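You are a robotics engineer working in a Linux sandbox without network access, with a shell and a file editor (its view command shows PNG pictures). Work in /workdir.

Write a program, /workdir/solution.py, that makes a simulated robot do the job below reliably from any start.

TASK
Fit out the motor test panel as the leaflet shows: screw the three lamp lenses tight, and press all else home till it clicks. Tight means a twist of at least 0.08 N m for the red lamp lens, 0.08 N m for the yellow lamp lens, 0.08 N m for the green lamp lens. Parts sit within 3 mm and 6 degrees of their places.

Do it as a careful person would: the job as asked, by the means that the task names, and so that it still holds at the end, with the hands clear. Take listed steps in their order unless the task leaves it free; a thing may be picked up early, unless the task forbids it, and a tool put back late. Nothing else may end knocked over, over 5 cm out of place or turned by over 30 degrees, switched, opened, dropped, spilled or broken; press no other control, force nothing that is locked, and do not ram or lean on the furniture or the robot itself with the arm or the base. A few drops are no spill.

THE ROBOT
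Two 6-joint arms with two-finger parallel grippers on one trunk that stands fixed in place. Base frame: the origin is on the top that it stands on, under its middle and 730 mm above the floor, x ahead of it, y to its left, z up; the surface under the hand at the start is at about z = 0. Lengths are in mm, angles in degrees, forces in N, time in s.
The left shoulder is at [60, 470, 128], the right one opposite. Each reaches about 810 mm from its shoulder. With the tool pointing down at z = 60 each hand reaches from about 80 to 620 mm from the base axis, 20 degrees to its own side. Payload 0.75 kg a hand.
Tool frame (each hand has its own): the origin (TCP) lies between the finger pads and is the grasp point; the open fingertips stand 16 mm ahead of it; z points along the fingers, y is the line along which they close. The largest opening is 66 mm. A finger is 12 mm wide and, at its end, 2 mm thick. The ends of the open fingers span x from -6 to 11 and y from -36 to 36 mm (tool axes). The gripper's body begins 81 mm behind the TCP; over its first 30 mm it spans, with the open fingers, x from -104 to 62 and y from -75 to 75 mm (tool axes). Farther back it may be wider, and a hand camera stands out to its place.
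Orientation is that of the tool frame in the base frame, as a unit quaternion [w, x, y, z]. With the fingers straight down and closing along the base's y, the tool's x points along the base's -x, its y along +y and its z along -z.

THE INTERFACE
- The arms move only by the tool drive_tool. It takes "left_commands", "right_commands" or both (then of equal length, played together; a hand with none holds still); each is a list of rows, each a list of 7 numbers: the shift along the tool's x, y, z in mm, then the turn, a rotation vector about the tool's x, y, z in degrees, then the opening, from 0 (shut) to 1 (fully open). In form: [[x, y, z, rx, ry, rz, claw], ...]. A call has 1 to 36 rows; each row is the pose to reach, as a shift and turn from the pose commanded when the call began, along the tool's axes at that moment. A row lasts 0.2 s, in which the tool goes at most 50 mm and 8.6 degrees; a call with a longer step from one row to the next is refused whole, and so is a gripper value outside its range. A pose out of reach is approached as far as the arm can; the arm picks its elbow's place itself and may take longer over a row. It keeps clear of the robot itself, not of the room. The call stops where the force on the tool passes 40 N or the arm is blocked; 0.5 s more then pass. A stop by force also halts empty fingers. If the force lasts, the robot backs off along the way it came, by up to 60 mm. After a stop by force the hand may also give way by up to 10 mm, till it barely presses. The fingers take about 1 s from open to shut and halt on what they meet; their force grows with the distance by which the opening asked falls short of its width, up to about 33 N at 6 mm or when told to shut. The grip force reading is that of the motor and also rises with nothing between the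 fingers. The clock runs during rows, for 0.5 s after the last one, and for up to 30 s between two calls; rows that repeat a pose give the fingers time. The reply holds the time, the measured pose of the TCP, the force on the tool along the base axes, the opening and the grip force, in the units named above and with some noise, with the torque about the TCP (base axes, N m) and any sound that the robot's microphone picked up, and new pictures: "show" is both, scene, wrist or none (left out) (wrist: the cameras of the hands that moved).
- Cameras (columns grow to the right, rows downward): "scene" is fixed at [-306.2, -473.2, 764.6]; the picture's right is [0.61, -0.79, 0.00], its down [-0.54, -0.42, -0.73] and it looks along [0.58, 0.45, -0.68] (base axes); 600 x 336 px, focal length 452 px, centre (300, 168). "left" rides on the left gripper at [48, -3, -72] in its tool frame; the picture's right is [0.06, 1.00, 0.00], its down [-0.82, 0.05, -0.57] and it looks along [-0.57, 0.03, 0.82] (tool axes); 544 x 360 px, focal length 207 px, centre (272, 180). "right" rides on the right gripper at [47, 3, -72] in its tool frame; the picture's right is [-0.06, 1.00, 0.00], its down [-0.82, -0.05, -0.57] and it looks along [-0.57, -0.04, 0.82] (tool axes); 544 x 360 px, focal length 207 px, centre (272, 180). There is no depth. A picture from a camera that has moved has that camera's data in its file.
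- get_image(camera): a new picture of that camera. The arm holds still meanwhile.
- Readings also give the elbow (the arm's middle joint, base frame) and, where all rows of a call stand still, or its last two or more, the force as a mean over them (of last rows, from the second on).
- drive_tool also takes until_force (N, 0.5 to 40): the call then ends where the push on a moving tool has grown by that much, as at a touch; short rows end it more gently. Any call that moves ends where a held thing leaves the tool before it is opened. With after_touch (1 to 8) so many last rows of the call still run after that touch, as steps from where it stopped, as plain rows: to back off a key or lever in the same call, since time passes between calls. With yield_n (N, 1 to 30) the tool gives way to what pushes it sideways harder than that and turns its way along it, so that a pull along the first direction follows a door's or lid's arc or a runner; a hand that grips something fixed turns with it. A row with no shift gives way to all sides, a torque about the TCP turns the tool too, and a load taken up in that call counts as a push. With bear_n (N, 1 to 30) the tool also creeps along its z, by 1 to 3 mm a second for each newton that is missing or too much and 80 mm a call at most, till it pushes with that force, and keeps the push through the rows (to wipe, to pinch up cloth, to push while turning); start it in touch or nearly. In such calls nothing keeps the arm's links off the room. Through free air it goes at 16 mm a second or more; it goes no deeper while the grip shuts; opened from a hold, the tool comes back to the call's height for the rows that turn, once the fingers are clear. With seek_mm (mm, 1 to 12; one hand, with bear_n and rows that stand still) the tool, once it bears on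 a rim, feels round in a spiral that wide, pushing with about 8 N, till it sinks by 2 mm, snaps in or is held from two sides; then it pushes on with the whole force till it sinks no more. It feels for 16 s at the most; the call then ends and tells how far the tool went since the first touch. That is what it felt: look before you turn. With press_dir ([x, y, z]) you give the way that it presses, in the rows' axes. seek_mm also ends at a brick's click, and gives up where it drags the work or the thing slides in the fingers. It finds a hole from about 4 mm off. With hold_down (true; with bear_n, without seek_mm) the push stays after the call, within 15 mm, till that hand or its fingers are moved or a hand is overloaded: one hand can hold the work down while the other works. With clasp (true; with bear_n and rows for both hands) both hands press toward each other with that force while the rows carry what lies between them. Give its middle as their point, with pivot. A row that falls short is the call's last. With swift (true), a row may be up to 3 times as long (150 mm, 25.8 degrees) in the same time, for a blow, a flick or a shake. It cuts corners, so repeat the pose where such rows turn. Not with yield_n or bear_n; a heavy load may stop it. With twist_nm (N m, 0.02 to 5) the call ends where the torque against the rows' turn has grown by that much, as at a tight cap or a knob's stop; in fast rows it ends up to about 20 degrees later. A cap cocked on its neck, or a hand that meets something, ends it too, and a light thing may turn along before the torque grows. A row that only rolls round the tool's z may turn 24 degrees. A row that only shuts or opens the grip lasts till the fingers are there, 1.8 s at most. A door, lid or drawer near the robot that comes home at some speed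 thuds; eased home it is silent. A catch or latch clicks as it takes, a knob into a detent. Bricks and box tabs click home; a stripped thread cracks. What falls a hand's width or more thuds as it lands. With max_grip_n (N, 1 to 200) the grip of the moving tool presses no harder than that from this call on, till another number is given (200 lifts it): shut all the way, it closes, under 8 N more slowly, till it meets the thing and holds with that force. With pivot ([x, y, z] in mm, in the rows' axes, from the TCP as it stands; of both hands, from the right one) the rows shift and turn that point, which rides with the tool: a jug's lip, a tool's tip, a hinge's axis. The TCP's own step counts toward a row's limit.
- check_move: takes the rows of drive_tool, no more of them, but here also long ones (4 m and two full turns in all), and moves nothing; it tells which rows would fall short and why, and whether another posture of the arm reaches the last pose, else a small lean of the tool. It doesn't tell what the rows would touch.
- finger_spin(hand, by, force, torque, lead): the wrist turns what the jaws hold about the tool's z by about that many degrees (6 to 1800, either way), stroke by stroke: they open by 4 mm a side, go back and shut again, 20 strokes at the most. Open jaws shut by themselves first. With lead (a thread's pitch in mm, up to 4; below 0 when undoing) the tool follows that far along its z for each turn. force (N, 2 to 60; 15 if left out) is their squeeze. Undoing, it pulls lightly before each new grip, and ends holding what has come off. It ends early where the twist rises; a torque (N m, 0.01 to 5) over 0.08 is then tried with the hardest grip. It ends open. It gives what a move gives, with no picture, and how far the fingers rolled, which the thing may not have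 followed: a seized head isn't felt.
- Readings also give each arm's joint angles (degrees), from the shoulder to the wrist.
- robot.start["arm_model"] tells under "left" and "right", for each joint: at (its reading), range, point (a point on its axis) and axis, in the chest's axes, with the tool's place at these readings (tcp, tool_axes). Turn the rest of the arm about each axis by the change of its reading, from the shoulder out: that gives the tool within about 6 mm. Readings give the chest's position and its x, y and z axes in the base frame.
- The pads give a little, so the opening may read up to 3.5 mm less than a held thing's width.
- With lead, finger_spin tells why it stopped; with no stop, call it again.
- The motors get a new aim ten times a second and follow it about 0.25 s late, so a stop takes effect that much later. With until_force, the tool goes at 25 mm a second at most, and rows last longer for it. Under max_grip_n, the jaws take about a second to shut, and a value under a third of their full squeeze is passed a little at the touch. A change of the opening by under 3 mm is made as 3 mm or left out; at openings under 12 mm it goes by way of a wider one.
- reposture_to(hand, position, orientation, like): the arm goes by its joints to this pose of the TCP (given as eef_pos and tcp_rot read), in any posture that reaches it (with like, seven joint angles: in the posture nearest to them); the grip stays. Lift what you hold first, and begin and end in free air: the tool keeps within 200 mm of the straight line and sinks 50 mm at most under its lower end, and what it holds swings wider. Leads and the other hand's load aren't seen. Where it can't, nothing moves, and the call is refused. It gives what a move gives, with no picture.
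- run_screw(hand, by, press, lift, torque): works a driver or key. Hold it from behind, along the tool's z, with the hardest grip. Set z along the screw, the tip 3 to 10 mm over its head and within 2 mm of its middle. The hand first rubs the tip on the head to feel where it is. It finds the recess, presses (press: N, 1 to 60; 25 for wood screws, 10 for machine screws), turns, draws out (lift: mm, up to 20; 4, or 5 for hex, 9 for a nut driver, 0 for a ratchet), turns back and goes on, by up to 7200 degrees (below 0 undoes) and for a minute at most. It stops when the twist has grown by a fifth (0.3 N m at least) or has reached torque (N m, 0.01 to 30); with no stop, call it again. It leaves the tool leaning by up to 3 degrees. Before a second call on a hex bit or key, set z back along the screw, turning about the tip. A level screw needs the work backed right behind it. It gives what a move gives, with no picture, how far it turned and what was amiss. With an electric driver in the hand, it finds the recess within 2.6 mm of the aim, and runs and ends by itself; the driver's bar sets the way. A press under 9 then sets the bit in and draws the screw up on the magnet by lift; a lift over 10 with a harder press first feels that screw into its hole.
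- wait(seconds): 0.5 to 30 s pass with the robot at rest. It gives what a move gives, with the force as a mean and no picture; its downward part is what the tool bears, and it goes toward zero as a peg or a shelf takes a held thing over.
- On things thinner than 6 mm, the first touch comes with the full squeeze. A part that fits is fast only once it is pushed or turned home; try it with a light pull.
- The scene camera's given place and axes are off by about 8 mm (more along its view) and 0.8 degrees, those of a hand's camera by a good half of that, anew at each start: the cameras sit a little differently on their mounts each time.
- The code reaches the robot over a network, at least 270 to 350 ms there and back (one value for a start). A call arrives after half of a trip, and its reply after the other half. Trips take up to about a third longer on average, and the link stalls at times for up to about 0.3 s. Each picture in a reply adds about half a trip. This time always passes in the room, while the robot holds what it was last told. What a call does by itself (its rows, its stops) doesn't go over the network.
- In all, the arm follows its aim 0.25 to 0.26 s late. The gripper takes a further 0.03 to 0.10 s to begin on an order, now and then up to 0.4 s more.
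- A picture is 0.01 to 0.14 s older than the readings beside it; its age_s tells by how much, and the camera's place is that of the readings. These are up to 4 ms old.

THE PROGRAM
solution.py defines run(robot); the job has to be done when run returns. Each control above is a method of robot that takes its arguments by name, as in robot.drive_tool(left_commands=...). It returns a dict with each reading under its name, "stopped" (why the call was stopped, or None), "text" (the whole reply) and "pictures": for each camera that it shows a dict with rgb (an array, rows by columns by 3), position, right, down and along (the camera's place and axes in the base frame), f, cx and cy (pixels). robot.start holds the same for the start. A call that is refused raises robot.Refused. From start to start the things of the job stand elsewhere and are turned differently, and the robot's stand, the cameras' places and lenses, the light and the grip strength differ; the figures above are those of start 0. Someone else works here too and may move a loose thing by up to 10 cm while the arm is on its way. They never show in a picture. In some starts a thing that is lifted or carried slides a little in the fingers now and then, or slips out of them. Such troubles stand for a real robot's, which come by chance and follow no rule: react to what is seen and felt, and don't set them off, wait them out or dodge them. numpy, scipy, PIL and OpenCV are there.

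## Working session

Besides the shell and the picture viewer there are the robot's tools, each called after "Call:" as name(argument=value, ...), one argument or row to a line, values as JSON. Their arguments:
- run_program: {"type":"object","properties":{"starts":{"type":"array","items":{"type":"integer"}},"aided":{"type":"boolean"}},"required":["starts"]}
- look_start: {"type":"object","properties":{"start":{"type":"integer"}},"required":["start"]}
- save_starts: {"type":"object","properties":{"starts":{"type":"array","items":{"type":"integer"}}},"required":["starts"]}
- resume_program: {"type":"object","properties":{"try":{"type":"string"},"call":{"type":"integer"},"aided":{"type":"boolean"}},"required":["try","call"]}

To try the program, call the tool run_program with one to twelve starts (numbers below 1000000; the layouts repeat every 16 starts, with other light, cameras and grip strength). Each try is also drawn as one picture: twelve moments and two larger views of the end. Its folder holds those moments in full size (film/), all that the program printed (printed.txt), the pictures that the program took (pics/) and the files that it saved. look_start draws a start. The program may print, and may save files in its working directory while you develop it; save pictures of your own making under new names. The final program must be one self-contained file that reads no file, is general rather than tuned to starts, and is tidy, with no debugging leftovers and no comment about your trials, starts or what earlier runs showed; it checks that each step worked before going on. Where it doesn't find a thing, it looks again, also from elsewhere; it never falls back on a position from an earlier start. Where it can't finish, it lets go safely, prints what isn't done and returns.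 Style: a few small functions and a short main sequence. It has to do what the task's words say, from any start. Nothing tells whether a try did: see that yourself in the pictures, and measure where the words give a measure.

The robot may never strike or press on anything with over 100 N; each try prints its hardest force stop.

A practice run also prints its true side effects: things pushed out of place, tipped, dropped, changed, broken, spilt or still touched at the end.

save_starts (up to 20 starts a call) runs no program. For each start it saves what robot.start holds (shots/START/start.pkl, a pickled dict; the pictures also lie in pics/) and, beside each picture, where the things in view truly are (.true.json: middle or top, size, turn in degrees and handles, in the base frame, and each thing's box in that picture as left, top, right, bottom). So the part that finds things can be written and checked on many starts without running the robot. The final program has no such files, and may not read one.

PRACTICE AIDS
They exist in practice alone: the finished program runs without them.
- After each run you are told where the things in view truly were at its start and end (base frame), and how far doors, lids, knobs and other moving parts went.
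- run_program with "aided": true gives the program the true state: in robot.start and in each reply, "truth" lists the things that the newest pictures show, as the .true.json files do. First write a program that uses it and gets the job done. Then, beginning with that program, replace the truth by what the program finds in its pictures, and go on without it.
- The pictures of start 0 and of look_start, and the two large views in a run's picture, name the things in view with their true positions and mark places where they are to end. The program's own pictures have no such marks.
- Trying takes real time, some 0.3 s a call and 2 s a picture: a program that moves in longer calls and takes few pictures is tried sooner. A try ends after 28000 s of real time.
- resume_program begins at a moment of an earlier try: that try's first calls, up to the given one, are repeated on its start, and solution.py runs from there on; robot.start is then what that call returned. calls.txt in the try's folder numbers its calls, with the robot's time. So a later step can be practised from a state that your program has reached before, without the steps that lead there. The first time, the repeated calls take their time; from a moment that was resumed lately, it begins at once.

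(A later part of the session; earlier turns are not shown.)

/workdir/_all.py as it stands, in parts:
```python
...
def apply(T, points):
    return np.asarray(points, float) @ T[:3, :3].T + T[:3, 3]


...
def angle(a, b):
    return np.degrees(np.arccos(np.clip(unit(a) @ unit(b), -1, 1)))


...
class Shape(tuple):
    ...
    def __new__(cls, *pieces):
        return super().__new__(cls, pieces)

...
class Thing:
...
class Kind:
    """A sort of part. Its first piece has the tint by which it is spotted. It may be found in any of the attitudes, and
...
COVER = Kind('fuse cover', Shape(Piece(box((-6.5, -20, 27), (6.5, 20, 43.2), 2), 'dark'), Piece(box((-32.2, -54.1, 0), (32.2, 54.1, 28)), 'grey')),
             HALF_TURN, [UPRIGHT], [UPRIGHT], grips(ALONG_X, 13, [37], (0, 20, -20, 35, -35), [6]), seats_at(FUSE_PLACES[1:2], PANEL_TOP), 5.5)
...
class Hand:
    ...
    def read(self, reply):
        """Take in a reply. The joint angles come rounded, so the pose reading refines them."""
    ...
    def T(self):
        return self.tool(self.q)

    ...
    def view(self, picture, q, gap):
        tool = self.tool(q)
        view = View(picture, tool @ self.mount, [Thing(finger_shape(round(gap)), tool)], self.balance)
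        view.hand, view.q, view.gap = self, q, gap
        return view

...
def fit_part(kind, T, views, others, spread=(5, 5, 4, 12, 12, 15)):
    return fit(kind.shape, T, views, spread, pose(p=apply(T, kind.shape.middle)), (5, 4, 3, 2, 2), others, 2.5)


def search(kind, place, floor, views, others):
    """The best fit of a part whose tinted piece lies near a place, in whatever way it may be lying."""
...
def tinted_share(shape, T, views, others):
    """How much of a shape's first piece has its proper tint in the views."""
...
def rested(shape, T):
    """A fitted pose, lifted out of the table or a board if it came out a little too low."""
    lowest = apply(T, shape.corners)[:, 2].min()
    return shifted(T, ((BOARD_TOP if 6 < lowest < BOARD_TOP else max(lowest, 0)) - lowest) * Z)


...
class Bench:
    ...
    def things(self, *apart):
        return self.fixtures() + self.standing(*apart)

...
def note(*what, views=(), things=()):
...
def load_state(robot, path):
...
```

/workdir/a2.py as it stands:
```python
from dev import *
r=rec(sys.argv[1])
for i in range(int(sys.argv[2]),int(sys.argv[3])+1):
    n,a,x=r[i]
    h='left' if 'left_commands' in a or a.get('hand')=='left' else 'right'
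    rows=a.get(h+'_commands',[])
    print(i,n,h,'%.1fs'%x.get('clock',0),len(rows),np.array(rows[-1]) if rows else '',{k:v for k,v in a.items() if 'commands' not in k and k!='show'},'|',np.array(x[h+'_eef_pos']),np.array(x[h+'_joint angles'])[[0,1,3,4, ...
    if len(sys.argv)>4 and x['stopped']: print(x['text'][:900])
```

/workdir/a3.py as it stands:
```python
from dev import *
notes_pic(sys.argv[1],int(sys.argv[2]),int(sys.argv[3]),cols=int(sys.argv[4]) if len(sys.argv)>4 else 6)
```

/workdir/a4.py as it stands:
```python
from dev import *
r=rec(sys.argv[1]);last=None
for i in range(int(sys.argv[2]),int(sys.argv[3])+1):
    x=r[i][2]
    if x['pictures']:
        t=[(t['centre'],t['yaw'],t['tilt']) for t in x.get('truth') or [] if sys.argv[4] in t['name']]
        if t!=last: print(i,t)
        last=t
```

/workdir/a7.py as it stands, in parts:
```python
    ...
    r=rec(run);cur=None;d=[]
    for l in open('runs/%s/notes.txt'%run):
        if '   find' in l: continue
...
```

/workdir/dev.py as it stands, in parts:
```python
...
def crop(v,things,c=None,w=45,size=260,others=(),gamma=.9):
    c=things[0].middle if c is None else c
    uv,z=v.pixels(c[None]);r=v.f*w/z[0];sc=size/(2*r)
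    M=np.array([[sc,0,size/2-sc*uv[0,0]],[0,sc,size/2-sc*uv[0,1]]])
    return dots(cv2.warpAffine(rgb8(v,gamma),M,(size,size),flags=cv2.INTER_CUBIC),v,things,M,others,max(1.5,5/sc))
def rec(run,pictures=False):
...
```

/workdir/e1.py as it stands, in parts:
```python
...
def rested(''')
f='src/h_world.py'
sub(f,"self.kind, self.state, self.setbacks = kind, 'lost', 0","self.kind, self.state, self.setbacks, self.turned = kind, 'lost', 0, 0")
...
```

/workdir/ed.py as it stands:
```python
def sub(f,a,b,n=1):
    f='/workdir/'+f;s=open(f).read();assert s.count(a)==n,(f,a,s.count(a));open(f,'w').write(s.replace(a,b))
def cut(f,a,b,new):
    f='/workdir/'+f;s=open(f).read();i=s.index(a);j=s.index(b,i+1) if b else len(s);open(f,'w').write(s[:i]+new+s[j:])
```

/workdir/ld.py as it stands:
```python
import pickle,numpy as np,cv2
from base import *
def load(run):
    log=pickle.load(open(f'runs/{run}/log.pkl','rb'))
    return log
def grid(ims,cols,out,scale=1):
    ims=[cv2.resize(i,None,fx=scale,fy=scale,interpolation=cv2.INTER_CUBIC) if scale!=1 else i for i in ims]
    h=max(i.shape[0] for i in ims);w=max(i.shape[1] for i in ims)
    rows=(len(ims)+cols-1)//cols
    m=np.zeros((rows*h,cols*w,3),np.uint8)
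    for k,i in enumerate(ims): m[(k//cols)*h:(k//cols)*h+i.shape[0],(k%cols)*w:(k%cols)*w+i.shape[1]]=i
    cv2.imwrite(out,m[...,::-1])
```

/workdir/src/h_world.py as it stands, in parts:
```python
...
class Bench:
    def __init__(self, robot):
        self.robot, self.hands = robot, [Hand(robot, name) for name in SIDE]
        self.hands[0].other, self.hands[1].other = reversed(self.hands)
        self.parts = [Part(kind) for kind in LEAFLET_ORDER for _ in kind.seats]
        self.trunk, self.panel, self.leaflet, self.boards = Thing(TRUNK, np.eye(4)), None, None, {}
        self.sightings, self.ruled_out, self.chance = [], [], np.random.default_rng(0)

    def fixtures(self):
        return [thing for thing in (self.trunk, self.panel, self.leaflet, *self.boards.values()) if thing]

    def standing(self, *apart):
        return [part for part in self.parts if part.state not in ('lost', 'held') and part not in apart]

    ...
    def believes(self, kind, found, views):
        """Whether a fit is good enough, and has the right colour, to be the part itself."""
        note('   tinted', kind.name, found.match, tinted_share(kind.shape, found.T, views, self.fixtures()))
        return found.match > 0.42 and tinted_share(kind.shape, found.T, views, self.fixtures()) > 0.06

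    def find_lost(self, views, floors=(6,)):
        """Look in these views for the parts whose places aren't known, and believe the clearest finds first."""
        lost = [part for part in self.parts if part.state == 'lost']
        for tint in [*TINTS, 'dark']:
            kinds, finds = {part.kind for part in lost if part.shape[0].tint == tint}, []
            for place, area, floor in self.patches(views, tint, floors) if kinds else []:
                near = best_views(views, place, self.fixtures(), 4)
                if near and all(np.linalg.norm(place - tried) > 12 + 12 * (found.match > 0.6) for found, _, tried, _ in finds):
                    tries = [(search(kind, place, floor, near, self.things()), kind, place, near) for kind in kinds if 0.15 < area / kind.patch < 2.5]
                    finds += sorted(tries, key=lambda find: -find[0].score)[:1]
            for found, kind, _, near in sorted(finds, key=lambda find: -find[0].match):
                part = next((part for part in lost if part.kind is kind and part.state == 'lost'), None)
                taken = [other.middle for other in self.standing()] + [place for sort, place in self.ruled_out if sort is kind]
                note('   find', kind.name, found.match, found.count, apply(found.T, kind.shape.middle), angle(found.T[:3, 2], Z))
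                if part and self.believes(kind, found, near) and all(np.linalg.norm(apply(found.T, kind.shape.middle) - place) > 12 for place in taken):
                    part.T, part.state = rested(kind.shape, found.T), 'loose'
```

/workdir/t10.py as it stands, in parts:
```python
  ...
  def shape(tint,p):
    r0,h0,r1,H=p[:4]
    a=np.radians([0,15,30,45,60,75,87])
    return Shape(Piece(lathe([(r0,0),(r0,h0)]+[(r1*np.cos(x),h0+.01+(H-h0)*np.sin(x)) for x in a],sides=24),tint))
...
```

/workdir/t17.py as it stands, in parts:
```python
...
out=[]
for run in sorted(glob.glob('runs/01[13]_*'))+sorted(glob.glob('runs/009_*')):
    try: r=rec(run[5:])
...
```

View /workdir/v/a.png

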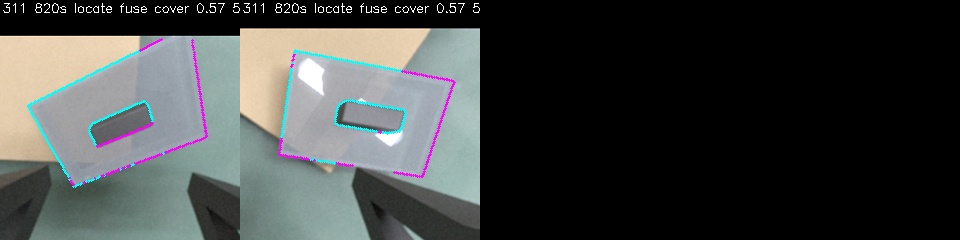

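```bash
cd /workdir; python3 - <<'E'
from ed import *
sub('src/h_world.py','''has the right colour, to be the part itself."""''','''has the right colour, to be the part itself. The cover has no colour."""''')
sub('src/h_world.py',"return found.match > 0.42 and tinted_share(kind.shape, found.T, views, self.fixtures()) > 0.06","return found.match > 0.42 and (kind is COVER or tinted_share(kind.shape, found.T, views, self.fixtures()) > 0.06)")
cut('src/h_world.py',"                taken = [other.middle",None,'''                middle = apply(found.T, kind.shape.middle)
                taken = any(np.linalg.norm(middle - other.middle) < 12 for other in self.standing())
                let_down = sum(sort is kind and np.linalg.norm(middle - place) < 15 for sort, place in self.false_finds)
                note('   find', kind.name, found.match, found.count, middle, angle(found.T[:3, 2], Z))
                if part and not taken and let_down < 1 + (found.match > 0.5) and self.believes(kind, found, near):
                    part.T, part.state = rested(kind.shape, found.T), 'loose'


''')
E
sed -i 's/ruled_out/false_finds/g' src/*.py; grep -n false_finds src/*.py | cut -c1-140
grep -v " find \| tinted " runs/013_start78/notes.txt | awk '/HOME fuse cover/{f=1} f' | grep -v "at grip\|shut \| push \| turn " | cut -c1-170 | head -150
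```

```text
src/h_world.py:17:        self.sightings, self.false_finds, self.chance = [], [], np.random.default_rng(0)
src/h_world.py:118:                let_down = sum(sort is kind and np.linalg.norm(middle - place) < 15 for sort, place in self.false_finds)
src/k_look.py:182:    bench.false_finds = []
src/l_handle.py:25:        bench.false_finds.append((part.kind, part.middle))
src/y_rec.py:94:    bench.hands, bench.false_finds, bench.chance = [], [], np.random.default_rng(0)
267 691s HOME fuse cover
270 702s locate link plug 0.88 171 [256.95 -250.61 16.22] 92.37 [-0.22 0.65 0.07]
270 702s take 3.11 right [261.55 -237.91 28.76] 47.37 31.50 47.50
271 708s last look 0.92 73 [-0.25 0.87 -0.03]
275 716s in hand 0.91 0.91 45 0.92 44 [-1.31 -0.13 -0.28 0.4 5.35 0.11] [-1.42 -0.07 0.09 0.46 5.02 0.14]
275 716s deliver 0.56 True [334.72 54.9 63.2 ] 40.61 47.50
276 721s in hand 0.51 0.13 45 0.93 40 [-0. 0.06 0.01 0.21 0. 0.09] [-3.52 -0.09 8.75 -0.59 18.55 0.55]
276 721s SLID
276 721s panel 0.90 355 [-0.62 0.28 -0.05]
276 721s TROUBLE the link plug has slid in the fingers
278 724s deliver 0.35 True [334.79 54.86 72.63] 22.05 47.50
279 726s in hand 0.88 0.86 40 0.94 41 [-0.1 -0.02 -0.02 -0.15 0.22 -0.04] [5.74 -0.17 -4.09 -0.22 -16.26 -0.28]
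279 726s panel 0.91 280 [-0.67 0.09 -0.07]
285 737s above [1.13 0.32 11.63 -0.03 0.07 -0.17] [-4.8 -7.5 -3.4]
287 741s feel 0 [0.47 -0.86 6.51 -0.1 0.07 -0.05] [6. 9.4 10.3]
288 746s feel 1.50 [0.79 -0.7 6.44 -0.16 0.45 0.2 ] [-3.8 -6.3 4.2]
301 780s panel 0.82 314 [-0.09 -0.21 -0.31]
301 780s over seat 0.00 81 [0. 0. 0.] 0.00
301 780s TROUBLE the link plug is not in its socket
305 789s locate link plug 0.23 118 [334.44 55.75 53.2 ] 13.46 [-0.65 -12.01 4.65]
305 789s TROUBLE the link plug is not where it was
307 793s seek link plug [335.09 67.76 20. ] lost
307 793s seek link plug [310. 0. 20.] lost
307 793s seek link plug [310. 160. 20.] lost
310 808s seek link plug [470. 0. 20.] loose
311 811s from above 0.88 369 1.31 [334.02 103.6 -0.3 0.05 0.31 0.36] [334.94 102.76 0. 0. 0. 0.24]
315 829s locate link plug 0.85 172 [342.67 44.79 50.89] 86.42 [1. -0.62 2.18]
316 832s from above 0.85 349 0.63 [335.09 102.24 0.25 -0.1 0.19 0.19] [335.01 102.77 0. 0. 0. 0.25]
316 832s take 5.51 left [341.66 37.24 64.33] 6.39 31.50 47.50
317 835s last look 0.90 95 [-0.09 0.17 -0.74]
322 844s in hand 0.87 0.86 73 0.90 74 [0.83 0.32 0.22 0.7 -2.63 -1.5 ] [0.28 0.48 0.79 1.33 -1.35 -1.39]
322 844s deliver 5.16 False [402.85 343.84 31.73] 2.99 47.50
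323 851s in hand 0.86 0.84 73 0.87 76 [-0.07 0.04 0.01 0.27 0.35 0.29] [-0.32 0.05 0.14 0.17 1.15 0.39]
327 859s put down [0.24 0.92 1.86 -0.18 -0.03 0.14] [-4.1 2.8 -2. ]
331 871s locate link plug 0.87 170 [463.74 -149.7 9.7 ] 100.94 [0.28 0.3 0.25]
331 871s take 6.48 right [469.96 -147.11 21.64] 10.94 31.50 47.50
333 882s last look 0.74 88 [-1.13 0.28 -0.02]
342 898s in hand 0.87 0.87 50 0.90 58 [-0.48 -0.24 0.21 0.19 5.69 -0.14] [0.43 -0.2 -0.55 0.42 4.22 -0.46]
342 898s deliver 5.10 False [285.56 -132.04 31.98] 2.05 47.50
344 906s in hand 0.92 0.98 50 0.99 50 [-0.14 -0.03 -0.08 -0.21 0.51 -0.1 ] [0.08 0.08 -0.34 -0.16 0.25 -0.07]
351 919s put down [1.34 1.41 -0.15 0.15 -0.06 -0.03] [0.5 -0.3 -2.4]
355 928s locate link plug 0.89 171 [290.35 -129.2 15.87] 89.82 [-0.07 -0.48 0.51]
355 928s take 1.99 right [276.58 -137.22 29. ] 44.82 31.50 47.50
356 932s last look 0.97 73 [-0.82 0.26 0.61]
364 946s in hand 0.91 0.91 45 0.94 45 [-1.53 -0.19 -0.58 -0.75 3.18 -0.19] [-1.71 -0.34 -0.11 -1. 2.84 -0.22]
364 946s deliver 1.80 True [335.25 55.58 63.31] 43.12 47.50
366 955s in hand 0.89 0.88 44 0.91 43 [-0.13 -0.19 -0.03 -0.73 0.34 -0.36] [-0.3 -0.06 0.48 0.59 -0.2 0.39]
366 955s panel 0.88 350 [-0.59 0.23 -0.03]
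372 966s above [1.75 0.99 14.81 0.28 -0.04 -0.2 ] [-2.2 -1.8 -1. ]
374 970s feel 0 [0.66 0.19 8.26 0.09 0.31 -0.27] [-2.2 0.5 3.5]
375 975s feel 1.50 [0.49 0.28 3.28 -0.2 0.68 -0.29] [-0.1 2.3 2.5]
377 979s > drive_tool heard: snap
380 984s HOME link plug
382 992s locate link plug 0.89 160 [208.57 -300.41 16.15] 179.66 [-0.63 0.59 1.53]
382 992s take 9.68 right [211.9 -299.4 22.81] 0.34 31.50 47.50
383 997s last look 0.89 81 [0.21 -0.03 -0.08]
387 1005s in hand 0.83 0.83 78 0.84 79 [0.28 0.05 0.13 -0.14 -0.67 0.12] [-0.08 0.01 0.61 0.15 0.01 0.15]
387 1005s deliver 9.59 False [292.3 -129.61 29.26] 1.52 47.50
388 1009s in hand 0.82 0.82 78 0.86 79 [0.18 0.1 0.06 0.89 -0.77 0.22] [-0.34 -0.03 0.6 0.39 0.47 -0.05]
394 1020s put down [1.78 1.58 1.75 0.2 -0.07 -0.17] [1. -0.2 -1.1]
398 1030s locate link plug 0.86 152 [290.18 -130.57 24.5 ] 179.28 [0.4 -0.19 -0.39]
398 1030s take 6.62 right [283.15 -134.77 32.68] 45.35 31.50 47.50
399 1037s last look 0.94 127 [0.03 0.26 -0.13]
403 1045s in hand 0.85 0.85 74 0.88 77 [0.46 -0.16 0.11 -0.17 -1.68 -0.03] [0.52 -0.24 -0.9 -1.22 0.09 -0.26]
403 1045s deliver 5.64 False [279.54 -138.17 23.12] 45.83 47.50
405 1054s in hand 0.87 0.88 74 0.89 75 [0.14 -0.02 -0.01 -0.1 -0.63 0.01] [0.06 -0. -0.65 -0.35 1.12 0.07]
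414 1070s put down [2.31 1.36 0.71 0.1 -0.16 -0.23] [0.7 0.4 -1.6]
418 1080s locate link plug 0.86 171 [289.8 -132.2 16.07] 88.12 [0.51 0.28 -0.17]
418 1080s take 1.59 right [303.66 -124.25 26.88] 33.12 31.50 47.50
419 1087s last look 0.89 77 [-0. -1.04 0.32]
426 1099s in hand 0.93 0.93 68 0.92 71 [-0.44 0.03 -0.15 -0.16 0.75 0.05] [-1.27 -0.11 0.08 -0.74 4.66 -0.14]
426 1099s deliver 0.87 True [335.87 22.84 65.57] 54.91 47.50
427 1105s in hand 0.82 0.71 67 0.89 68 [-0.01 -0.22 0. -0.6 0.03 -0.19] [0.13 -0.29 0.5 -0.45 -1.12 0.06]
427 1105s SLID
427 1105s panel 0.81 217 [-0.01 0.04 -0.03]
433 1116s above [1.33 0.26 13.75 0.2 -0.29 -0. ] [0.2 1.4 -0.6]
435 1120s feel 0 [0.98 0.46 8.19 0.05 -0.04 -0.15] [-1. 0.3 4.9]
436 1125s feel 1.50 [-0. 0.35 1.91 -0.49 0.71 -0.49] [-1. 2.7 1.3]
438 1129s > drive_tool heard: snap
441 1135s HOME link plug
444 1146s locate link plug 0.80 174 [394.85 341.46 16.31] 91.16 [-0.34 0.44 -1.06]
444 1146s take 2.35 left [408.42 348.66 27.46] 56.17 31.50 47.50
445 1153s last look 0.96 70 [-0.17 -1.04 0.05]
449 1160s in hand 0.85 0.85 46 0.83 48 [-0.31 0.43 -0.23 0.23 -0.68 -0.68] [-0.12 0.38 -0.87 0.36 -0.25 -0.75]
449 1160s deliver 0.44 True [335.24 9.56 64.92] 33.31 47.50
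451 1174s in hand 0.50 0.19 47 0.88 45 [0.06 0.03 0.02 0.03 -0.17 0.01] [-3.67 -0.02 6.02 1.16 14.74 -0.99]
451 1174s SLID
451 1174s panel 0.81 137 [-0.06 -0.02 -0.47]
451 1174s TROUBLE the link plug has slid in the fingers
453 1177s deliver 1.50 True [335.16 7.99 71.79] 18.54 47.50
454 1179s in hand 0.84 0.82 40 0.93 36 [-0.01 0.01 -0. 0.63 -0.09 0.16] [3.23 0. 3.21 0.12 -17.02 0.28]
454 1179s panel 0.77 187 [-0.48 -0.37 0.16]
455 1182s above [0.23 0.24 14.19 -0.04 0.02 0.04] [2. -2.7 0.2]
457 1186s feel 0 [0.04 0.29 9.79 -0.26 -0.12 0.02] [-2.3 1.8 4.8]
458 1191s feel 1.50 [-0.31 1.21 9.92 0.05 0.06 -0.32] [-4.5 5.2 3.2]
459 1196s feel 3 [-0.47 0.51 9.46 0.05 0.15 -0.11] [0.2 -1.9 7.1]
460 1201s feel 4.50 [-0.43 0.51 8.58 -0.04 0.15 -0.17] [2.8 -3.2 7.1]
460 1201s TROUBLE the link plug does not go in
463 1206s deliver 100 False [414.76 351.68 27.07] 70.13 39.50
465 1217s in hand 0.68 0.35 41 0.82 44 [-0.03 -0. -0.01 0.32 0.03 0.02] [6.12 -0.36 -3.6 0.19 -19.46 -0.36]
465 1217s SLID
465 1217s TROUBLE the link plug has slid in the fingers
467 1220s deliver 4.08 False [390.68 442.64 28.31] 51.93 47.50
468 1224s in hand 0.82 0.85 44 0.89 44 [0.16 -0.2 0.03 -0.54 -0.77 0.03] [0.36 -0.07 0.47 -0.17 -2.6 0.23]
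472 1232s put down [0.03 0.65 2.76 -0.14 0.06 0.1 ] [-2.5 -2.1 -1.3]
476 1242s locate link plug 0.86 169 [390.57 423.46 16.12] 87.98 [0.52 -3.15 -2.18]
476 1242s take 2.18 left [390.68 440.11 29.03] 47.98 31.50 47.50
477 1246s last look 0.94 88 [0.76 -0.59 -0.06]
482 1256s in hand 0.90 0.91 41 0.89 43 [0.12 0.23 -0.01 0.22 -0.74 -0.12] [0.35 0.19 -0.94 0.46 0.08 -0.16]
482 1256s deliver 0.85 True [335.41 10.2 65.62] 40.31 47.50
484 1264s in hand 0.90 0.95 42 0.97 43 [0.19 0.12 0.08 -0.03 -0.2 -0.1 ] [0.53 0.26 -0.18 0.44 -0.47 0.04]
484 1264s panel 0.81 115 [0.17 -0.14 0.09]
486 1269s above [-0.24 0.45 13.67 0.02 0.01 -0.15] [-4.6 4.6 -2.5]
488 1273s feel 0 [-0.82 0.51 7.6 -0.13 0.34 0.21] [1.2 -2.6 5.7]
489 1278s feel 1.50 [-0.44 -0.01 6.91 -0.06 0.4 0.16] [6.4 -8.5 5.6]
490 1283s feel 3 [-0.39 -0.5 1.15 0.42 0.21 -0.31] [10.1 -11.6 6.6]
496 1296s > drive_tool stopped in row 4 (left hand): the force on the tool passed its limit at 40 N (the readings are from after the stop); the commanded pose is now the 
503 1313s panel 0.79 208 [-0.16 -0.26 -0.31]
503 1313s over seat 0.96 123 [-0.07 -0.31 1.46] 1.07
511 1334s > drive_tool heard: snap
513 1338s HOME link plug
516 1348s locate red lamp lens 0.92 111 [213.84 -76.22 14.09] 1.63 [-0.25 -0.64 0.83]
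516 1348s take 0.03 left [216.23 -77.17 21.41] 1.63 27 43.00
518 1357s last look 0.95 59 [0.17 0.48 0.54]
522 1365s in hand 0.81 0.81 54 0.86 54 [1.09 0.02 0.56 0.42 -0.81 -0.07] [0.43 0.14 1.43 0.43 -0.28 0.22]
522 1365s deliver 0.00 True [265.69 174.83 59.04] 1.57 43.00
523 1368s in hand 0.87 0.88 54 0.92 53 [0.12 -0.05 0. 0. -1.32 0.28] [-0.39 0.12 0.41 0.44 -0.52 -0.08]
523 1368s panel 0.86 160 [-0.07 0.04 0.19]
524 1370s above [-0.26 -0.27 10.19 0.07 0.17 -0.27] [-1.3 1.6 -3.3]
526 1374s feel 0 [-0.98 0.78 6.03 0.07 -0.06 0.18] [-1.6 3.4 6.4]
530 1385s panel 0.77 121 [-0.76 -0.44 -0.69]
530 1385s over seat 0.92 57 [-0.1 -0.87 2.29] 5.15
538 1401s stroke 0
548 1421s stroke 0
558 1441s stroke 0
575 1465s stroke 3
580 1476s panel 0.73 246 [-0.58 -0.2 -0.13]
580 1476s over seat 0.90 70 [-0.61 -0.08 -0.47] 1.50
580 1476s HOME red lamp lens
583 1487s locate yellow lamp lens 0.88 75 [360.24 -147.2 20.89] 3.16 [-2.6 -1.69 2.23]
583 1487s take 0.29 right [360.34 -147.57 33.2 ] 17.67 27 43.00
584 1490s last look 0.86 58 [-0.3 -0.22 0.22]
589 1499s in hand 0.75 0.75 55 0.73 55 [0.42 -0.06 0.25 -0.38 0.16 0.56] [0.5 0.04 -0. -0.02 0.11 0.5 ]
589 1499s deliver 0.10 True [262.99 102.77 58.99] 19.94 43.00
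590 1503s in hand 0.76 0.82 55 0.84 56 [-0.19 0.14 -0.1 1.07 0.22 0.55] [-0.04 0.19 -0.6 0.89 -0.06 0.02]
590 1503s panel 0.75 192 [0.02 0.21 -0.14]
593 1509s above [0.67 0.11 10.09 -0.03 0.21 -0.21] [-4.9 -14. -4.6]
595 1512s feel 0 [0.1 1.53 5.33 0.1 0.17 0.07] [-4. -10.1 -0.4]
600 1527s panel 0.75 190 [-0.29 -0.2 0.13]
600 1527s over seat 0.98 39 [-1.3 0.87 0.99] 2.24
```

```bash
cd /workdir; grep -v " find \| tinted " runs/013_start70/notes.txt | awk '/HOME yellow/{f=1} f' | grep -v " push \| turn " | cut -c1-170 | head -70; echo; grep -v " find \| tinted " runs/013_start78/notes.txt | awk '/HOME yellow/{f=1} f' | grep -v " push " | cut -c1-150 | head -150
```

```text
453 1130s HOME yellow lamp lens
455 1138s locate green lamp lens 0.87 110 [145.52 -149.8 20.25] 8.27 [0.19 0.86 7.55]
455 1138s take 0.05 right [149.01 -148.82 27.11] 8.27 27 43.00
456 1142s last look 0.95 54 [-0.03 -0.1 0.53]
458 1146s at grip [0.02 0.08 0.34 -0.15 0.13 0.09] [1.1 4.8 -0.9]
459 1148s shut 24.80 27 [-0.03 0.02 0.34 -0.14 0.18 0.04] [1.4 4.1 -0.6]
460 1150s in hand 0.69 0.69 52 0.77 52 [0.83 -0.08 0.47 -0.04 -0.02 -0.25] [0.3 -0.19 1.08 -0.13 -0.47 -0.33]
460 1150s deliver 0.00 True [206.06 -71.6 57.45] 0.69 43.00
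461 1153s in hand 0.72 0.73 52 0.80 52 [0.08 -0.03 -0. -0.15 -0.8 -0.18] [-0.9 -0.05 1.19 0.24 -0.45 0.02]
461 1153s panel 0.81 194 [0.5 0.15 0.11]
467 1164s above [1.13 2.05 20.08 1.36 -0.32 -0.1 ] [-2.5 -4.1 7.8]
469 1169s feel 0 [0.62 0.53 20.21 0.95 -0.26 -0.01] [-1.2 -2.8 5.7]
474 1184s panel 0.75 231 [-0.34 -0.2 -0.31]
474 1184s over seat 0.00 38 [0. 0. 0.] 0.00
474 1184s TROUBLE the green lamp lens is not in its socket
479 1198s locate green lamp lens 0.00 70 [204.54 -74.53 49.6 ] 0.00 [0. 0. 0.]
479 1198s TROUBLE the green lamp lens is not where it was
481 1202s seek green lamp lens [204.54 -74.53 20. ] lost
483 1208s seek green lamp lens [150. 0. 20.] loose
484 1210s from above 0.83 235 1.08 [275.69 0.18 0.24 -0.01 -0.05 0.36] [276.26 0.74 0. 0. 0. 0.21]
486 1215s locate green lamp lens 0.91 70 [204.94 -123.84 44.73] 1.20 [-0.11 -0.46 -1.53]
487 1218s from above 0.84 247 0.36 [275.87 0.75 0.27 -0.12 0.23 0.26] [276.28 0.73 0. 0. 0. 0.22]
487 1218s take 0.09 right [206.33 -120.64 55.04] 1.20 27 43.00
488 1224s last look 0.97 37 [0.72 0.31 -0.77]
490 1228s at grip [0.18 0.61 0.25 -0.18 0.08 -0.07] [-0.7 1.3 -2.3]
491 1230s shut 25.20 27 [0.13 0.92 0.32 -0.03 0.19 -0.12] [-0.5 0.8 0.4]
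492 1232s in hand 0.76 0.74 50 0.87 52 [-0.25 -0.13 -0.11 -0.16 0.72 -0.1 ] [0.74 0.19 -1.61 0.95 0.08 0.23]
492 1232s deliver 0.00 True [205.44 -70.47 60.49] 0.69 43.00
493 1234s in hand 0.80 0.79 52 0.85 52 [-0.24 0.06 -0.08 0.59 1.29 0. ] [0.73 0.29 -1.48 1.01 0.14 0.19]
493 1234s panel 0.75 210 [0.45 0.01 0.21]
499 1246s above [0.01 -0.23 9.96 0.05 0.09 -0.1 ] [1.1 1.8 -2.3]
501 1250s feel 0 [0.13 -0.21 3.44 0.01 -0.12 0.08] [3.2 6.4 10.4]
506 1264s panel 0.75 233 [-0.09 -0.64 0.1 ]
506 1264s over seat 0.86 55 [-0.56 -0.48 1.96] 3.73
514 1281s stroke 0
525 1302s stroke 0
535 1322s stroke 0
554 1349s stroke 3
560 1366s panel 0.57 219 [4.36 0.66 -7.81]
561 1369s from above 0.73 207 1.22 [277.19 1.52 0.22 0.05 -0.04 0.24] [276.29 0.7 0. 0. 0. 0.22]
562 1374s over seat 0.93 72 [0.11 0.61 -0.5 ] 2.27
562 1374s HOME green lamp lens

651 1617s HOME yellow lamp lens
654 1628s locate green lamp lens 0.91 75 [338.73 -222.46 20.35] 2.51 [0.94 -0.89 2.52]
654 1628s take 0.01 right [339.73 -220.29 29.62] 2.51 27 43.00
655 1631s last look 0.92 39 [-0. -0.24 -0.82]
662 1643s at grip [0.92 0.55 -2.6 0.05 0.2 -0.21] [4.3 4.4 -0.7]
663 1644s shut 25.90 27 [0.58 0.13 -2.51 -0.07 0.35 -0.25] [-0.7 -1.1 0. ]
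664 1646s in hand 0.70 0.70 54 0.83 56 [-0.04 -0.06 0. -1.02 0.54 0.09] [0.98 0.06 -1.15 0.66 0.51 -0.18]
664 1646s deliver 0.48 True [263.92 30.34 54.76] 2.16 43.00
665 1650s in hand 0.71 0.66 56 0.76 57 [-0.08 -0.07 0.02 0.27 1.54 -0.29] [1.24 -0.02 -1.61 0.85 0.15 -0.17]
665 1650s panel 0.79 216 [0.23 0.21 -0.27]
671 1660s above [0.71 -0.77 8.02 -0.22 0.06 -0.14] [-5.9 -12.7 -4.3]
673 1664s feel 0 [-0.06 0.59 4.42 0. 0.17 -0.09] [-5.5 -12.7 6.7]
677 1675s panel 0.91 182 [-0.53 0.26 -0.53]
677 1675s over seat 0.86 57 [-0.46 0.7 3.46] 3.40
687 1694s turn 78 0.07 [0.13 -1.39 -0.72] [-0.2 0.1 8.4] 0.06 26.30
688 1696s turn 156 0.05 [-1.18 -1.78 -1.16] [-5.2 -8. 4.9] 0.04 26.30
689 1697s turn 234 0.07 [-1.89 -0.51 -1.57] [-5.6 -10. 2.6] 0.06 26.30
690 1699s turn 310 0.05 [-1. 0.21 -2.02] [2.8 10.6 10.8] 0.02 26.30
690 1699s stroke 0
699 1716s turn 388 0.07 [0.46 -3.46 -0.38] [0.1 -4.5 10.7] 0.06 25.20
700 1718s turn 466 0.05 [-2.75 -3.87 -1.68] [0.6 4.5 10.9] 0.03 25.20
700 1718s stroke 0
708 1732s turn 1088 0.05 [0.24 -0.18 -0.02] [-7.2 -15.3 -0.3] 0.04 25.60
709 1733s turn 1096 0.05 [0.45 -0.44 -0.4 ] [5.4 13.9 11.7] 0.05 25.60
710 1734s turn 1104 0.07 [0.6 -0.75 -0.68] [6. 16.5 12. ] 0.05 25.60
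711 1735s turn 1112 0.02 [1.02 -1.36 -1.01] [5.9 13.5 11.3] 0.01 25.60
712 1736s turn 1120 0.04 [1.13 -1.65 -1.06] [2.6 4.8 9.8] 0.05 25.20
713 1738s turn 1128 0.09 [1.18 -2.03 -1.15] [-1.4 -5.4 7.4] 0.10 25.20
714 1738s turn 1136 0.07 [1.05 -2.45 -1.19] [-0.9 -6.8 6.5] 0.07 25.20
715 1740s turn 1144 0.01 [0.9 -2.84 -1.9 ] [4.6 11.8 13.4] -0.04 25.20
716 1741s turn 1152 0.08 [0.77 -3.09 -2. ] [-0.5 -1.8 7.1] 0.08 25.20
717 1742s turn 1160 0.12 [0.4 -3.6 -2.2] [-1.5 -1. 10.1] 0.12 25.20
717 1742s stroke 0
725 1755s turn 1168 0.08 [0.19 -0.09 0. ] [-3.5 -6. 6.5] 0.10 25.90
726 1756s turn 1176 0.05 [0.44 -0.35 0.01] [-3.8 -7. 6.9] 0.07 25.60
727 1758s turn 1184 0.06 [0.81 -0.43 -0.22] [-4.3 -11.2 3.1] 0.07 25.60
728 1758s turn 1192 0.08 [0.99 -0.73 -0.36] [2.8 7.3 11.1] 0.08 25.60
729 1760s turn 1200 0.05 [1.11 -0.91 -0.27] [-2.3 -5. 5.4] 0.05 25.60
730 1761s turn 1208 0.06 [1.14 -1.29 -0.38] [1.7 4.3 9.3] 0.05 25.20
731 1762s turn 1216 0.07 [1.31 -1.67 -0.55] [-2.2 -3.9 7.8] 0.07 25.20
732 1763s turn 1224 0.10 [1.19 -2.03 -0.55] [-2.3 -6.6 6.5] 0.09 25.20
733 1764s turn 1232 0.07 [1.17 -2.27 -1.4 ] [3.7 11.6 12.2] 0.06 25.20
734 1765s turn 1240 0.10 [0.95 -2.39 -1.46] [-1.6 -4.4 7.5] 0.10 25.20
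735 1766s turn 1248 0.11 [0.69 -2.63 -1.56] [-4.1 -9.5 7.8] 0.12 25.20
736 1767s turn 1256 0.02 [0.21 -2.89 -1.75] [-4.6 -11.5 5.5] 0.03 25.20
737 1768s turn 1264 0.09 [-0.11 -2.94 -1.77] [-3.4 -7.2 8.8] 0.09 25.20
738 1769s turn 1272 0.07 [-0.35 -3.31 -1.97] [-2.1 -4.8 9.2] 0.09 25.20
739 1770s turn 1280 0.03 [-0.68 -3.21 -1.97] [-6.9 -19. 5.1] 0.05 25.20
740 1772s turn 1288 0.02 [-1.1 -3.14 -1.96] [-7.4 -18.8 3.9] 0.05 25.20
741 1773s turn 1296 0.01 [-1.49 -3.02 -1.97] [-2. -1. 10.5] 0.00 25.20
742 1774s turn 1304 0.05 [-1.64 -3. -1.96] [-2.9 -5.4 9. ] 0.05 25.20
743 1775s turn 1312 0.03 [-1.93 -2.88 -2.04] [2.5 9.4 13.3] 0.03 25.20
744 1776s turn 1320 0.04 [-2.09 -2.64 -2.05] [-5.3 -10.5 5. ] 0.05 25.20
745 1777s turn 1328 0.05 [-2.46 -2.46 -2.24] [-5.1 -9.8 3.4] 0.04 25.20
746 1778s turn 1336 0.06 [-2.66 -2.29 -2.4 ] [1.4 6.9 12.5] 0.08 25.20
746 1778s stroke 0
755 1793s turn 1344 0.06 [0.1 -0.15 -0.13] [1.9 6. 10.7] 0.05 25.20
756 1794s turn 1352 0.06 [0.25 -0.25 -0.13] [-1.9 -2.6 6.6] 0.06 25.20
757 1795s turn 1360 0.07 [0.33 -0.43 -0.24] [-1.4 -3.1 8.4] 0.09 25.20
758 1796s turn 1368 0.03 [0.14 -0.56 -0.23] [1. 6.4 10.7] 0.03 25.20
759 1798s turn 1376 0.08 [0.22 -0.7 -0.24] [-3.2 -4.8 7.5] 0.05 25.20
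760 1798s turn 1384 0.09 [0.24 -0.79 -0.26] [-3.7 -6.4 7.6] 0.11 25.20
761 1800s turn 1392 0.08 [0.21 -1.01 -0.33] [-2.8 -5.2 7.4] 0.08 25.20
762 1801s turn 1400 0.05 [0.22 -1.12 -0.22] [-5.6 -15.2 3.5] 0.09 25.20
763 1802s turn 1408 0.03 [0.12 -1.25 -0.24] [-7.4 -18.4 2.9] 0.03 25.20
764 1803s turn 1416 0.07 [0.01 -1.39 -0.31] [-0.9 -1.3 8.5] 0.09 25.20
765 1804s turn 1424 0.07 [-0.1 -1.5 -0.34] [-1.3 -1.4 8.8] 0.06 25.20
766 1805s turn 1432 0.08 [-0.4 -1.62 -0.33] [1.5 4.4 13.1] 0.09 25.20
767 1806s turn 1440 0.07 [-0.6 -1.69 -0.43] [2.8 5.9 13.4] 0.08 25.20
768 1807s turn 1448 0.04 [-0.71 -1.78 -0.45] [1. 3.6 11.4] 0.04 25.20
769 1808s turn 1456 0.05 [-0.89 -1.75 -0.54] [1.4 2.3 10.4] 0.05 25.20
770 1809s turn 1464 0.03 [-1.03 -1.91 -0.56] [1.9 3.9 12. ] 0.01 25.20
771 1810s turn 1472 0.01 [-1.24 -1.93 -0.67] [0.4 4.5 11.1] 0.03 25.20
772 1811s turn 1480 0.00 [-1.31 -1.83 -0.69] [1. 4. 11.7] 0.01 25.20
773 1812s turn 1488 0.03 [-1.48 -1.73 -0.77] [0.8 4.3 12.3] 0.04 25.20
774 1813s turn 1496 0.05 [-1.42 -1.65 -0.87] [0.7 4.7 12.3] 0.03 25.20
775 1814s turn 1504 0.04 [-1.62 -1.58 -1.01] [0.9 7.3 13.6] 0.04 25.20
776 1816s turn 1512 0.01 [-1.74 -1.48 -0.99] [0.7 2. 10.6] -0.01 25.20
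777 1817s turn 1520 0.04 [-1.9 -1.35 -1.07] [0.4 3.1 11.3] 0.05 25.20
778 1818s turn 1528 0.06 [-1.87 -1.21 -1.09] [-4.9 -11.6 4.3] 0.08 25.20
779 1819s turn 1536 0.07 [-1.81 -0.98 -1.4 ] [-1.2 -2. 6.9] 0.06 25.20
780 1820s turn 1544 0.04 [-1.9 -0.9 -1.5] [0.3 2.9 10.6] 0.02 25.20
781 1821s turn 1552 0.07 [-1.86 -0.65 -1.42] [-8.9 -19.8 1.4] 0.07 25.20
782 1822s turn 1560 0.05 [-1.98 -0.67 -1.56] [1.3 7.4 10.9] 0.06 25.20
783 1823s turn 1568 0.04 [-1.84 -0.56 -1.54] [-2.9 -4. 4.6] 0.02 25.20
784 1824s turn 1576 0.05 [-2.06 -0.41 -1.33] [-4.5 -4.7 4.7] 0.04 25.20
785 1825s turn 1584 0.05 [-1.95 -0.23 -1.42] [-3.5 -6.4 2.3] 0.03 25.20
786 1826s turn 1592 0.04 [-2.02 -0.14 -1.51] [-3.8 -7.5 2.5] 0.03 25.20
787 1827s turn 1600 0.08 [-1.92 -0.09 -1.5 ] [-4.1 -8. 1. ] 0.07 25.20
788 1828s turn 1608 0.06 [-1.79 0.08 -1.46] [-5. -8.8 1.9] 0.04 25.20
789 1829s turn 1616 0.03 [-1.69 0.11 -1.57] [-5.2 -10.1 1.8] 0.01 25.20
790 1830s turn 1624 0.04 [-1.54 0.27 -1.45] [-5.4 -8.1 1.1] 0.05 25.20
791 1831s turn 1632 0.03 [-1.43 0.32 -1.57] [0. 4. 6.8] 0.00 25.20
792 1832s turn 1640 0.05 [-1.19 0.27 -1.57] [2.2 7.6 9.4] 0.07 25.20
793 1833s turn 1646 0.02 [-1.1 0.19 -1.66] [1.8 6.6 8. ] 0.02 25.20
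793 1833s stroke 0
802 1850s turn 1654 0.09 [0.14 -0.28 0.07] [-3.4 -7.2 6.7] 0.09 26.30
803 1850s turn 1662 0.05 [0.3 -0.43 -0.02] [-2.8 -7.6 5.3] 0.04 26.30
804 1852s turn 1670 0.07 [0.68 -0.64 0.31] [-1.8 -3.2 8.4] 0.05 26.30
805 1852s turn 1678 0.07 [0.67 -0.84 0.25] [-2.1 -3.3 8.4] 0.06 26.30
806 1854s turn 1686 0.04 [0.76 -0.99 0.24] [0.3 0.1 10.2] 0.05 26.30
807 1855s turn 1694 0.05 [0.58 -1.25 -0.08] [-1.6 -5.5 8.6] 0.06 26.30
808 1856s turn 1702 0.11 [0.61 -1.43 -0.22] [-5. -13.3 3.6] 0.10 26.30
809 1857s turn 1710 0.15 [0.67 -1.75 -0.53] [2.4 5.9 10.9] 0.15 26.30
810 1858s turn 1718 0.07 [1.28 -2.62 -1.41] [-0.9 -1.6 9.2] 0.08 25.60
811 1860s turn 1726 0.07 [1.7 -3.45 -1.99] [4.6 9.9 11.9] 0.06 25.20
811 1860s stroke 0
819 1874s panel 0.87 110 [-0.05 0.8 -0.21]
819 1874s over seat 0.91 71 [-0.1 1.15 0.13] 1.99
819 1874s TROUBLE the green lamp lens is not tight yet
822 1880s panel 0.93 196 [-0.35 0.29 -0.23]
822 1880s over seat 0.94 37 [-1.31 0.38 -1.2 ] 2.32
832 1898s turn 1734 0.09 [0. -0.2 -0.19] [-6.1 -13.1 1.9] 0.10 25.90
833 1899s turn 1742 0.18 [0.09 -0.26 -0.37] [1.2 5. 6.7] 0.18 25.60
834 1900s turn 1746 0.16 [-0.01 -0.32 -0.55] [3.7 9.3 8.9] 0.15 25.60
835 1901s turn 1750 0.21 [-0.33 -0.48 -0.7 ] [-1.6 -3.2 6. ] 0.23 25.90
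835 1901s stroke 3
840 1911s panel 0.86 139 [0.04 0.44 -0.42]
840 1911s over seat 0.94 71 [-0.55 1.16 -0.35] 1.70
840 1911s HOME green lamp lens
```

```bash
cd /workdir; python3 a4.py 013_start70 0 510 "green l"; python3 a3.py 013_start70 455 462 6; python3 a2.py 013_start70 454 456 | cut -c1-250
```

```text
0 [([148.0, -150.0, 12.0], -17.0, 173)]
460 [([147.0, -151.0, 68.0], -17.0, 172)]
461 [([209.0, -76.0, 96.0], 26.0, 178)]
474 [([209.0, -124.0, 45.0], -40.0, 0)]
492 [([210.0, -125.0, 100.0], -40.0, 0)]
493 [([210.0, -77.0, 104.0], -35.0, 2)]
506 [([208.0, -75.0, 54.0], -35.0, 0)]
454 drive_tool right 1133.3s 8 [161.23  26.4   40.19  -0.07   0.47  29.67   1.  ] {} | [ 160.6 -144.7   96.3] [ 73.3   2.1 113.5  -1.   64.6  43.1] F [ 0.8  2.4 -0.6] T [-0.25  0.05 -0.02] g 66.0 0.1  
455 drive_tool right 1137.6s 16 [-42.89 -12.86   0.18   0.02  -0.15  90.02   1.  ] {} | [ 204.6 -132.9   95.1] [ 67.5   6.9 107.4  -1.3  66.1 127.5] F [ 0.8  3.4 -1.9] T [ 0.01 -0.06  0.02] g 66.0 0.1  
456 drive_tool right 1142.1s 14 [ 12.54 -51.3   15.73   3.85   8.3  -79.76   0.65] {} | [ 154.7 -146.9   80.1] [ 69.9   4.9 113.7   7.1  65.2  46.2] F [2.7 6.1 2.6] T [-0.36  0.06  0.06] g 43.0 0.0  
```

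View /workdir/v/a.png

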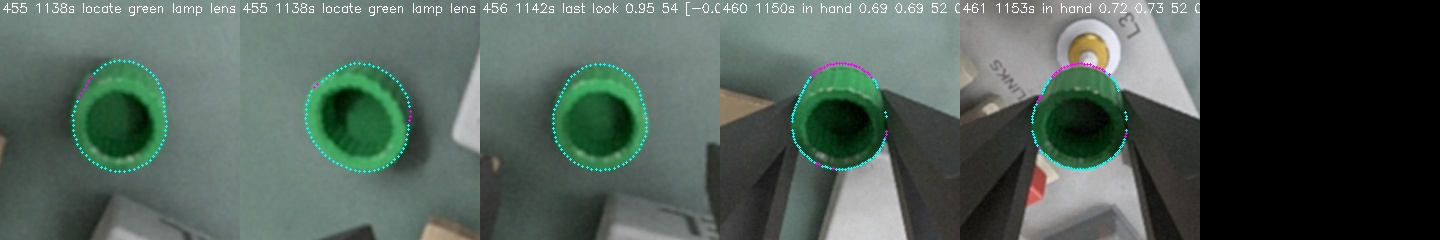

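```bash
cd /workdir; cat >> dev.py <<'E'
def replay_views(run,calls,state=None):
    r=rec(run,True)
    fs=sorted(glob.glob('/workdir/runs/%s/state_*.pkl'%run),key=lambda f:int(f.split('_')[-1][:-4]))
    f=[f for f in fs if int(f.split('_')[-1][:-4])<=(state or calls[0])][-1]
    B=load_state(None,f); vs=[]
    for i in calls:
        x=r[i][2]
        for h in B.hands:
            if h.name in x['pictures']:
                h.read(x); vs.append(h.view(x['pictures'][h.name],h.q,h.gap))
    return B,vs,r
E
python3 - <<'E'
from dev import *
B,vs,r=replay_views('013_start70',[454,455])
p=B.parts[-1]; print(p.T.round(2),p.middle)
o=B.things(p); ims=[]
f=fit_part(p.kind,p.T,vs,o); print('from old',f.match,f.count,f.score,apply(f.T,p.shape.middle),angle(f.T[:3,2],Z))
for R in p.kind.attitudes:
    k=Kind.__new__(Kind); k.__dict__.update(p.kind.__dict__); k.attitudes=[R]
    f=search(k,apply(p.T,p.shape[0].middle),6,vs,o); print(R[2],f.match,f.count,f.score,apply(f.T,p.shape.middle),angle(f.T[:3,2],Z))
    ims+=[crop(v,[Thing(p.shape,f.T)],w=25) for v in vs]
grid(ims,6,'v/a.png')
E
```

```text
[[   0.99    0.05   -0.09  146.45]
 [   0.04   -1.     -0.05 -150.05]
 [  -0.09    0.04   -0.99   25.34]
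 [   0.      0.      0.      1.  ]] [ 145.33 -150.66   12.71]
from old 0.6743827035832356 182 49.93765205214888 [ 144.92 -150.1    14.45] 173.4897081743849
[0. 0. 1.] 0.8704603276162297 110 51.75063603778526 [ 145.52 -149.8    20.25] 8.273597822076468
[-1.  0.  0.] 0.5563765036804565 116 18.139674426932956 [ 145.33 -150.52   21.25] 91.4770496966715
[ 0.  0. -1.] 0.6724563448497266 182 49.58705476265024 [ 144.91 -150.09   14.51] 173.53718002400242
```

View /workdir/v/a.png

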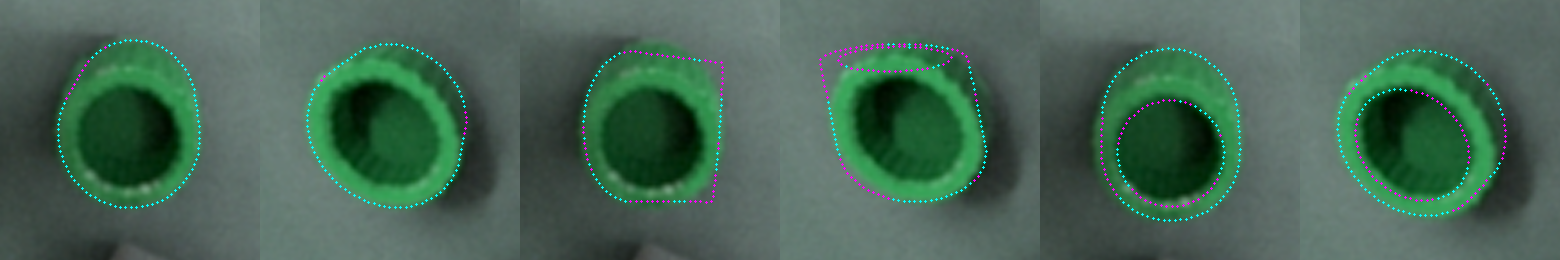

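```bash
cd /workdir; cat > t21.py <<'E'
from dev import *
import glob,re
cases=[]
for run in sorted(glob.glob('runs/01[13]_*')):
    run=run[5:]; r=None
    for l in open('runs/%s/notes.txt'%run):
        m=re.match(r'(\d+) \S+ locate (\w+) lamp lens',l)
        if not m: continue
        r=r or rec(run); i=int(m.group(1)); last=None
        for j in range(i+1):
            for t in r[j][2].get('truth') or []:
                if t['name']==m.group(2)+' lamp lens': last=t
        calls=[j for j in range(i,i-5,-1) if r[j][2]['pictures']][:2][::-1]
        if last: cases.append((run,calls,m.group(2),last,l.strip()[:110]))
out=[]
for run,calls,col,t,l in cases:
    if t['tilt']>20:
        print(run,calls,t['centre'],t['tilt'],l)
        B,vs,r=replay_views(run,calls)
        for v in vs: v.hand=None
        k=['red','yellow','green'].index(col)
        out.append((run,calls,k,t,[(v.picture,v.T,v.balance,[x.T for x in v.in_hand],v.gap) for v in vs]))
pickle.dump(out,open('cache/lenscases.pkl','wb'))
print(len(cases))
E
python3 t21.py | cut -c1-200
```

```text
011_start48 [375, 376] [321.0, -104.0, 13.0] 90 376 976s locate yellow lamp lens 0.84 113 [324.69 -101.03 14.63] 91.09 [0.43 1.49 -1.42]
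011_start48 [390, 391] [258.0, -193.0, 22.0] 90 391 1013s locate yellow lamp lens 0.81 113 [262.53 -189.68 23.99] 90.87 [0.18 0.42 0.45]
011_start56 [424, 425] [343.0, -117.0, 17.0] 24 425 1113s locate red lamp lens 0.85 97 [337.9 -117.06 17.33] 28.74 [-1.87 0.5 -2.59]
011_start57 [405, 406] [167.0, -261.0, 17.0] 25 406 1031s locate yellow lamp lens 0.87 108 [171.93 -261.65 17.73] 25.99 [-1.98 -0.46 0.4 ]
011_start58 [330, 331] [403.0, -15.0, 17.0] 22 331 879s locate red lamp lens 0.78 98 [403.67 -12.66 16.6 ] 20.34 [0. 1.33 -0.97]
011_start58 [412, 413] [517.0, -41.0, 13.0] 90 413 1038s locate yellow lamp lens 0.80 115 [517.25 -38.51 14.48] 89.71 [-0.05 0.04 -0.77]
011_start58 [499, 500] [517.0, -236.0, 13.0] 90 500 1210s locate green lamp lens 0.79 140 [519.03 -233.52 14.5 ] 93.34 [-3.92 -0.46 -0.22]
011_start59 [272, 273] [254.0, -113.0, 13.0] 90 273 716s locate red lamp lens 0.76 133 [253.98 -111.6 14.75] 91.53 [0.28 0.44 -0.13]
011_start59 [286, 287] [292.0, -190.0, 22.0] 88 287 753s locate red lamp lens 0.80 108 [292.74 -190.01 22.29] 91.61 [-0.38 -0.87 -1.79]
011_start59 [431, 432] [146.0, -172.0, 13.0] 90 432 1048s locate green lamp lens 0.66 136 [147.47 -172.46 14.31] 90.77 [0.2 -0.26 0.96]
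011_start60 [519, 520] [233.0, -457.0, 12.0] 173 520 1313s locate yellow lamp lens 0.71 188 [236.96 -454.38 14.2 ] 171.02 [0.48 -0.49 1.39]
011_start60 [535, 536] [284.0, -245.0, 22.0] 90 536 1362s locate yellow lamp lens 0.70 143 [287.34 -240.78 22.46] 94.43 [-0.54 -1.57 -0.25]
011_start61 [352, 353] [363.0, -449.0, 13.0] 88 353 906s locate red lamp lens 0.84 107 [362.85 -447.45 13.76] 86.43 [-0.53 1.89 -6.57]
011_start61 [501, 502] [402.0, -277.0, 17.0] 23 502 1209s locate green lamp lens 0.84 103 [401.92 -275.09 17.73] 23.78 [0.61 -0.4 -0.48]
011_start63 [393, 394] [154.0, -266.0, 13.0] 90 394 982s locate yellow lamp lens 0.74 138 [159.03 -263.67 14.51] 90.86 [2.96 -1.16 0.07]
013_start64 [639, 640] [321.0, -104.0, 13.0] 90 640 1760s locate yellow lamp lens 0.78 126 [323.94 -101.72 15.11] 93.44 [0.29 -0.12 -0.65]
013_start64 [653, 654] [116.0, -223.0, 13.0] 88 654 1802s locate yellow lamp lens 0.80 113 [119.78 -221.35 14.32] 87.94 [-0.7 -0.43 0.63]
013_start68 [717, 718] [278.0, -407.0, 12.0] 173 718 1705s locate yellow lamp lens 0.73 168 [277.57 -403.61 13.03] 174.56 [0.63 0.41 -1.06]
013_start68 [732, 733] [297.0, -188.0, 22.0] 90 733 1754s locate yellow lamp lens 0.71 130 [293.72 -183.86 23.13] 96.66 [-1.39 1.4 0.45]
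013_start68 [811, 812] [497.0, -311.0, 13.0] 90 812 1929s locate green lamp lens 0.76 124 [495.81 -305.23 15.41] 91.93 [-0.63 -1.56 -7.53]
013_start69 [422, 423] [409.0, -187.0, 17.0] 24 423 1060s locate yellow lamp lens 0.80 113 [409.98 -184.01 17.63] 29.63 [-0.51 0.26 1. ]
013_start70 [454, 455] [148.0, -150.0, 12.0] 173 455 1138s locate green lamp lens 0.87 110 [145.52 -149.8 20.25] 8.27 [0.19 0.86 7.55]
013_start79 [348, 349] [154.0, -266.0, 13.0] 90 349 852s locate yellow lamp lens 0.82 110 [159.66 -263.95 13.74] 89.76 [3.42 -1.05 -1.2 ]
74
```

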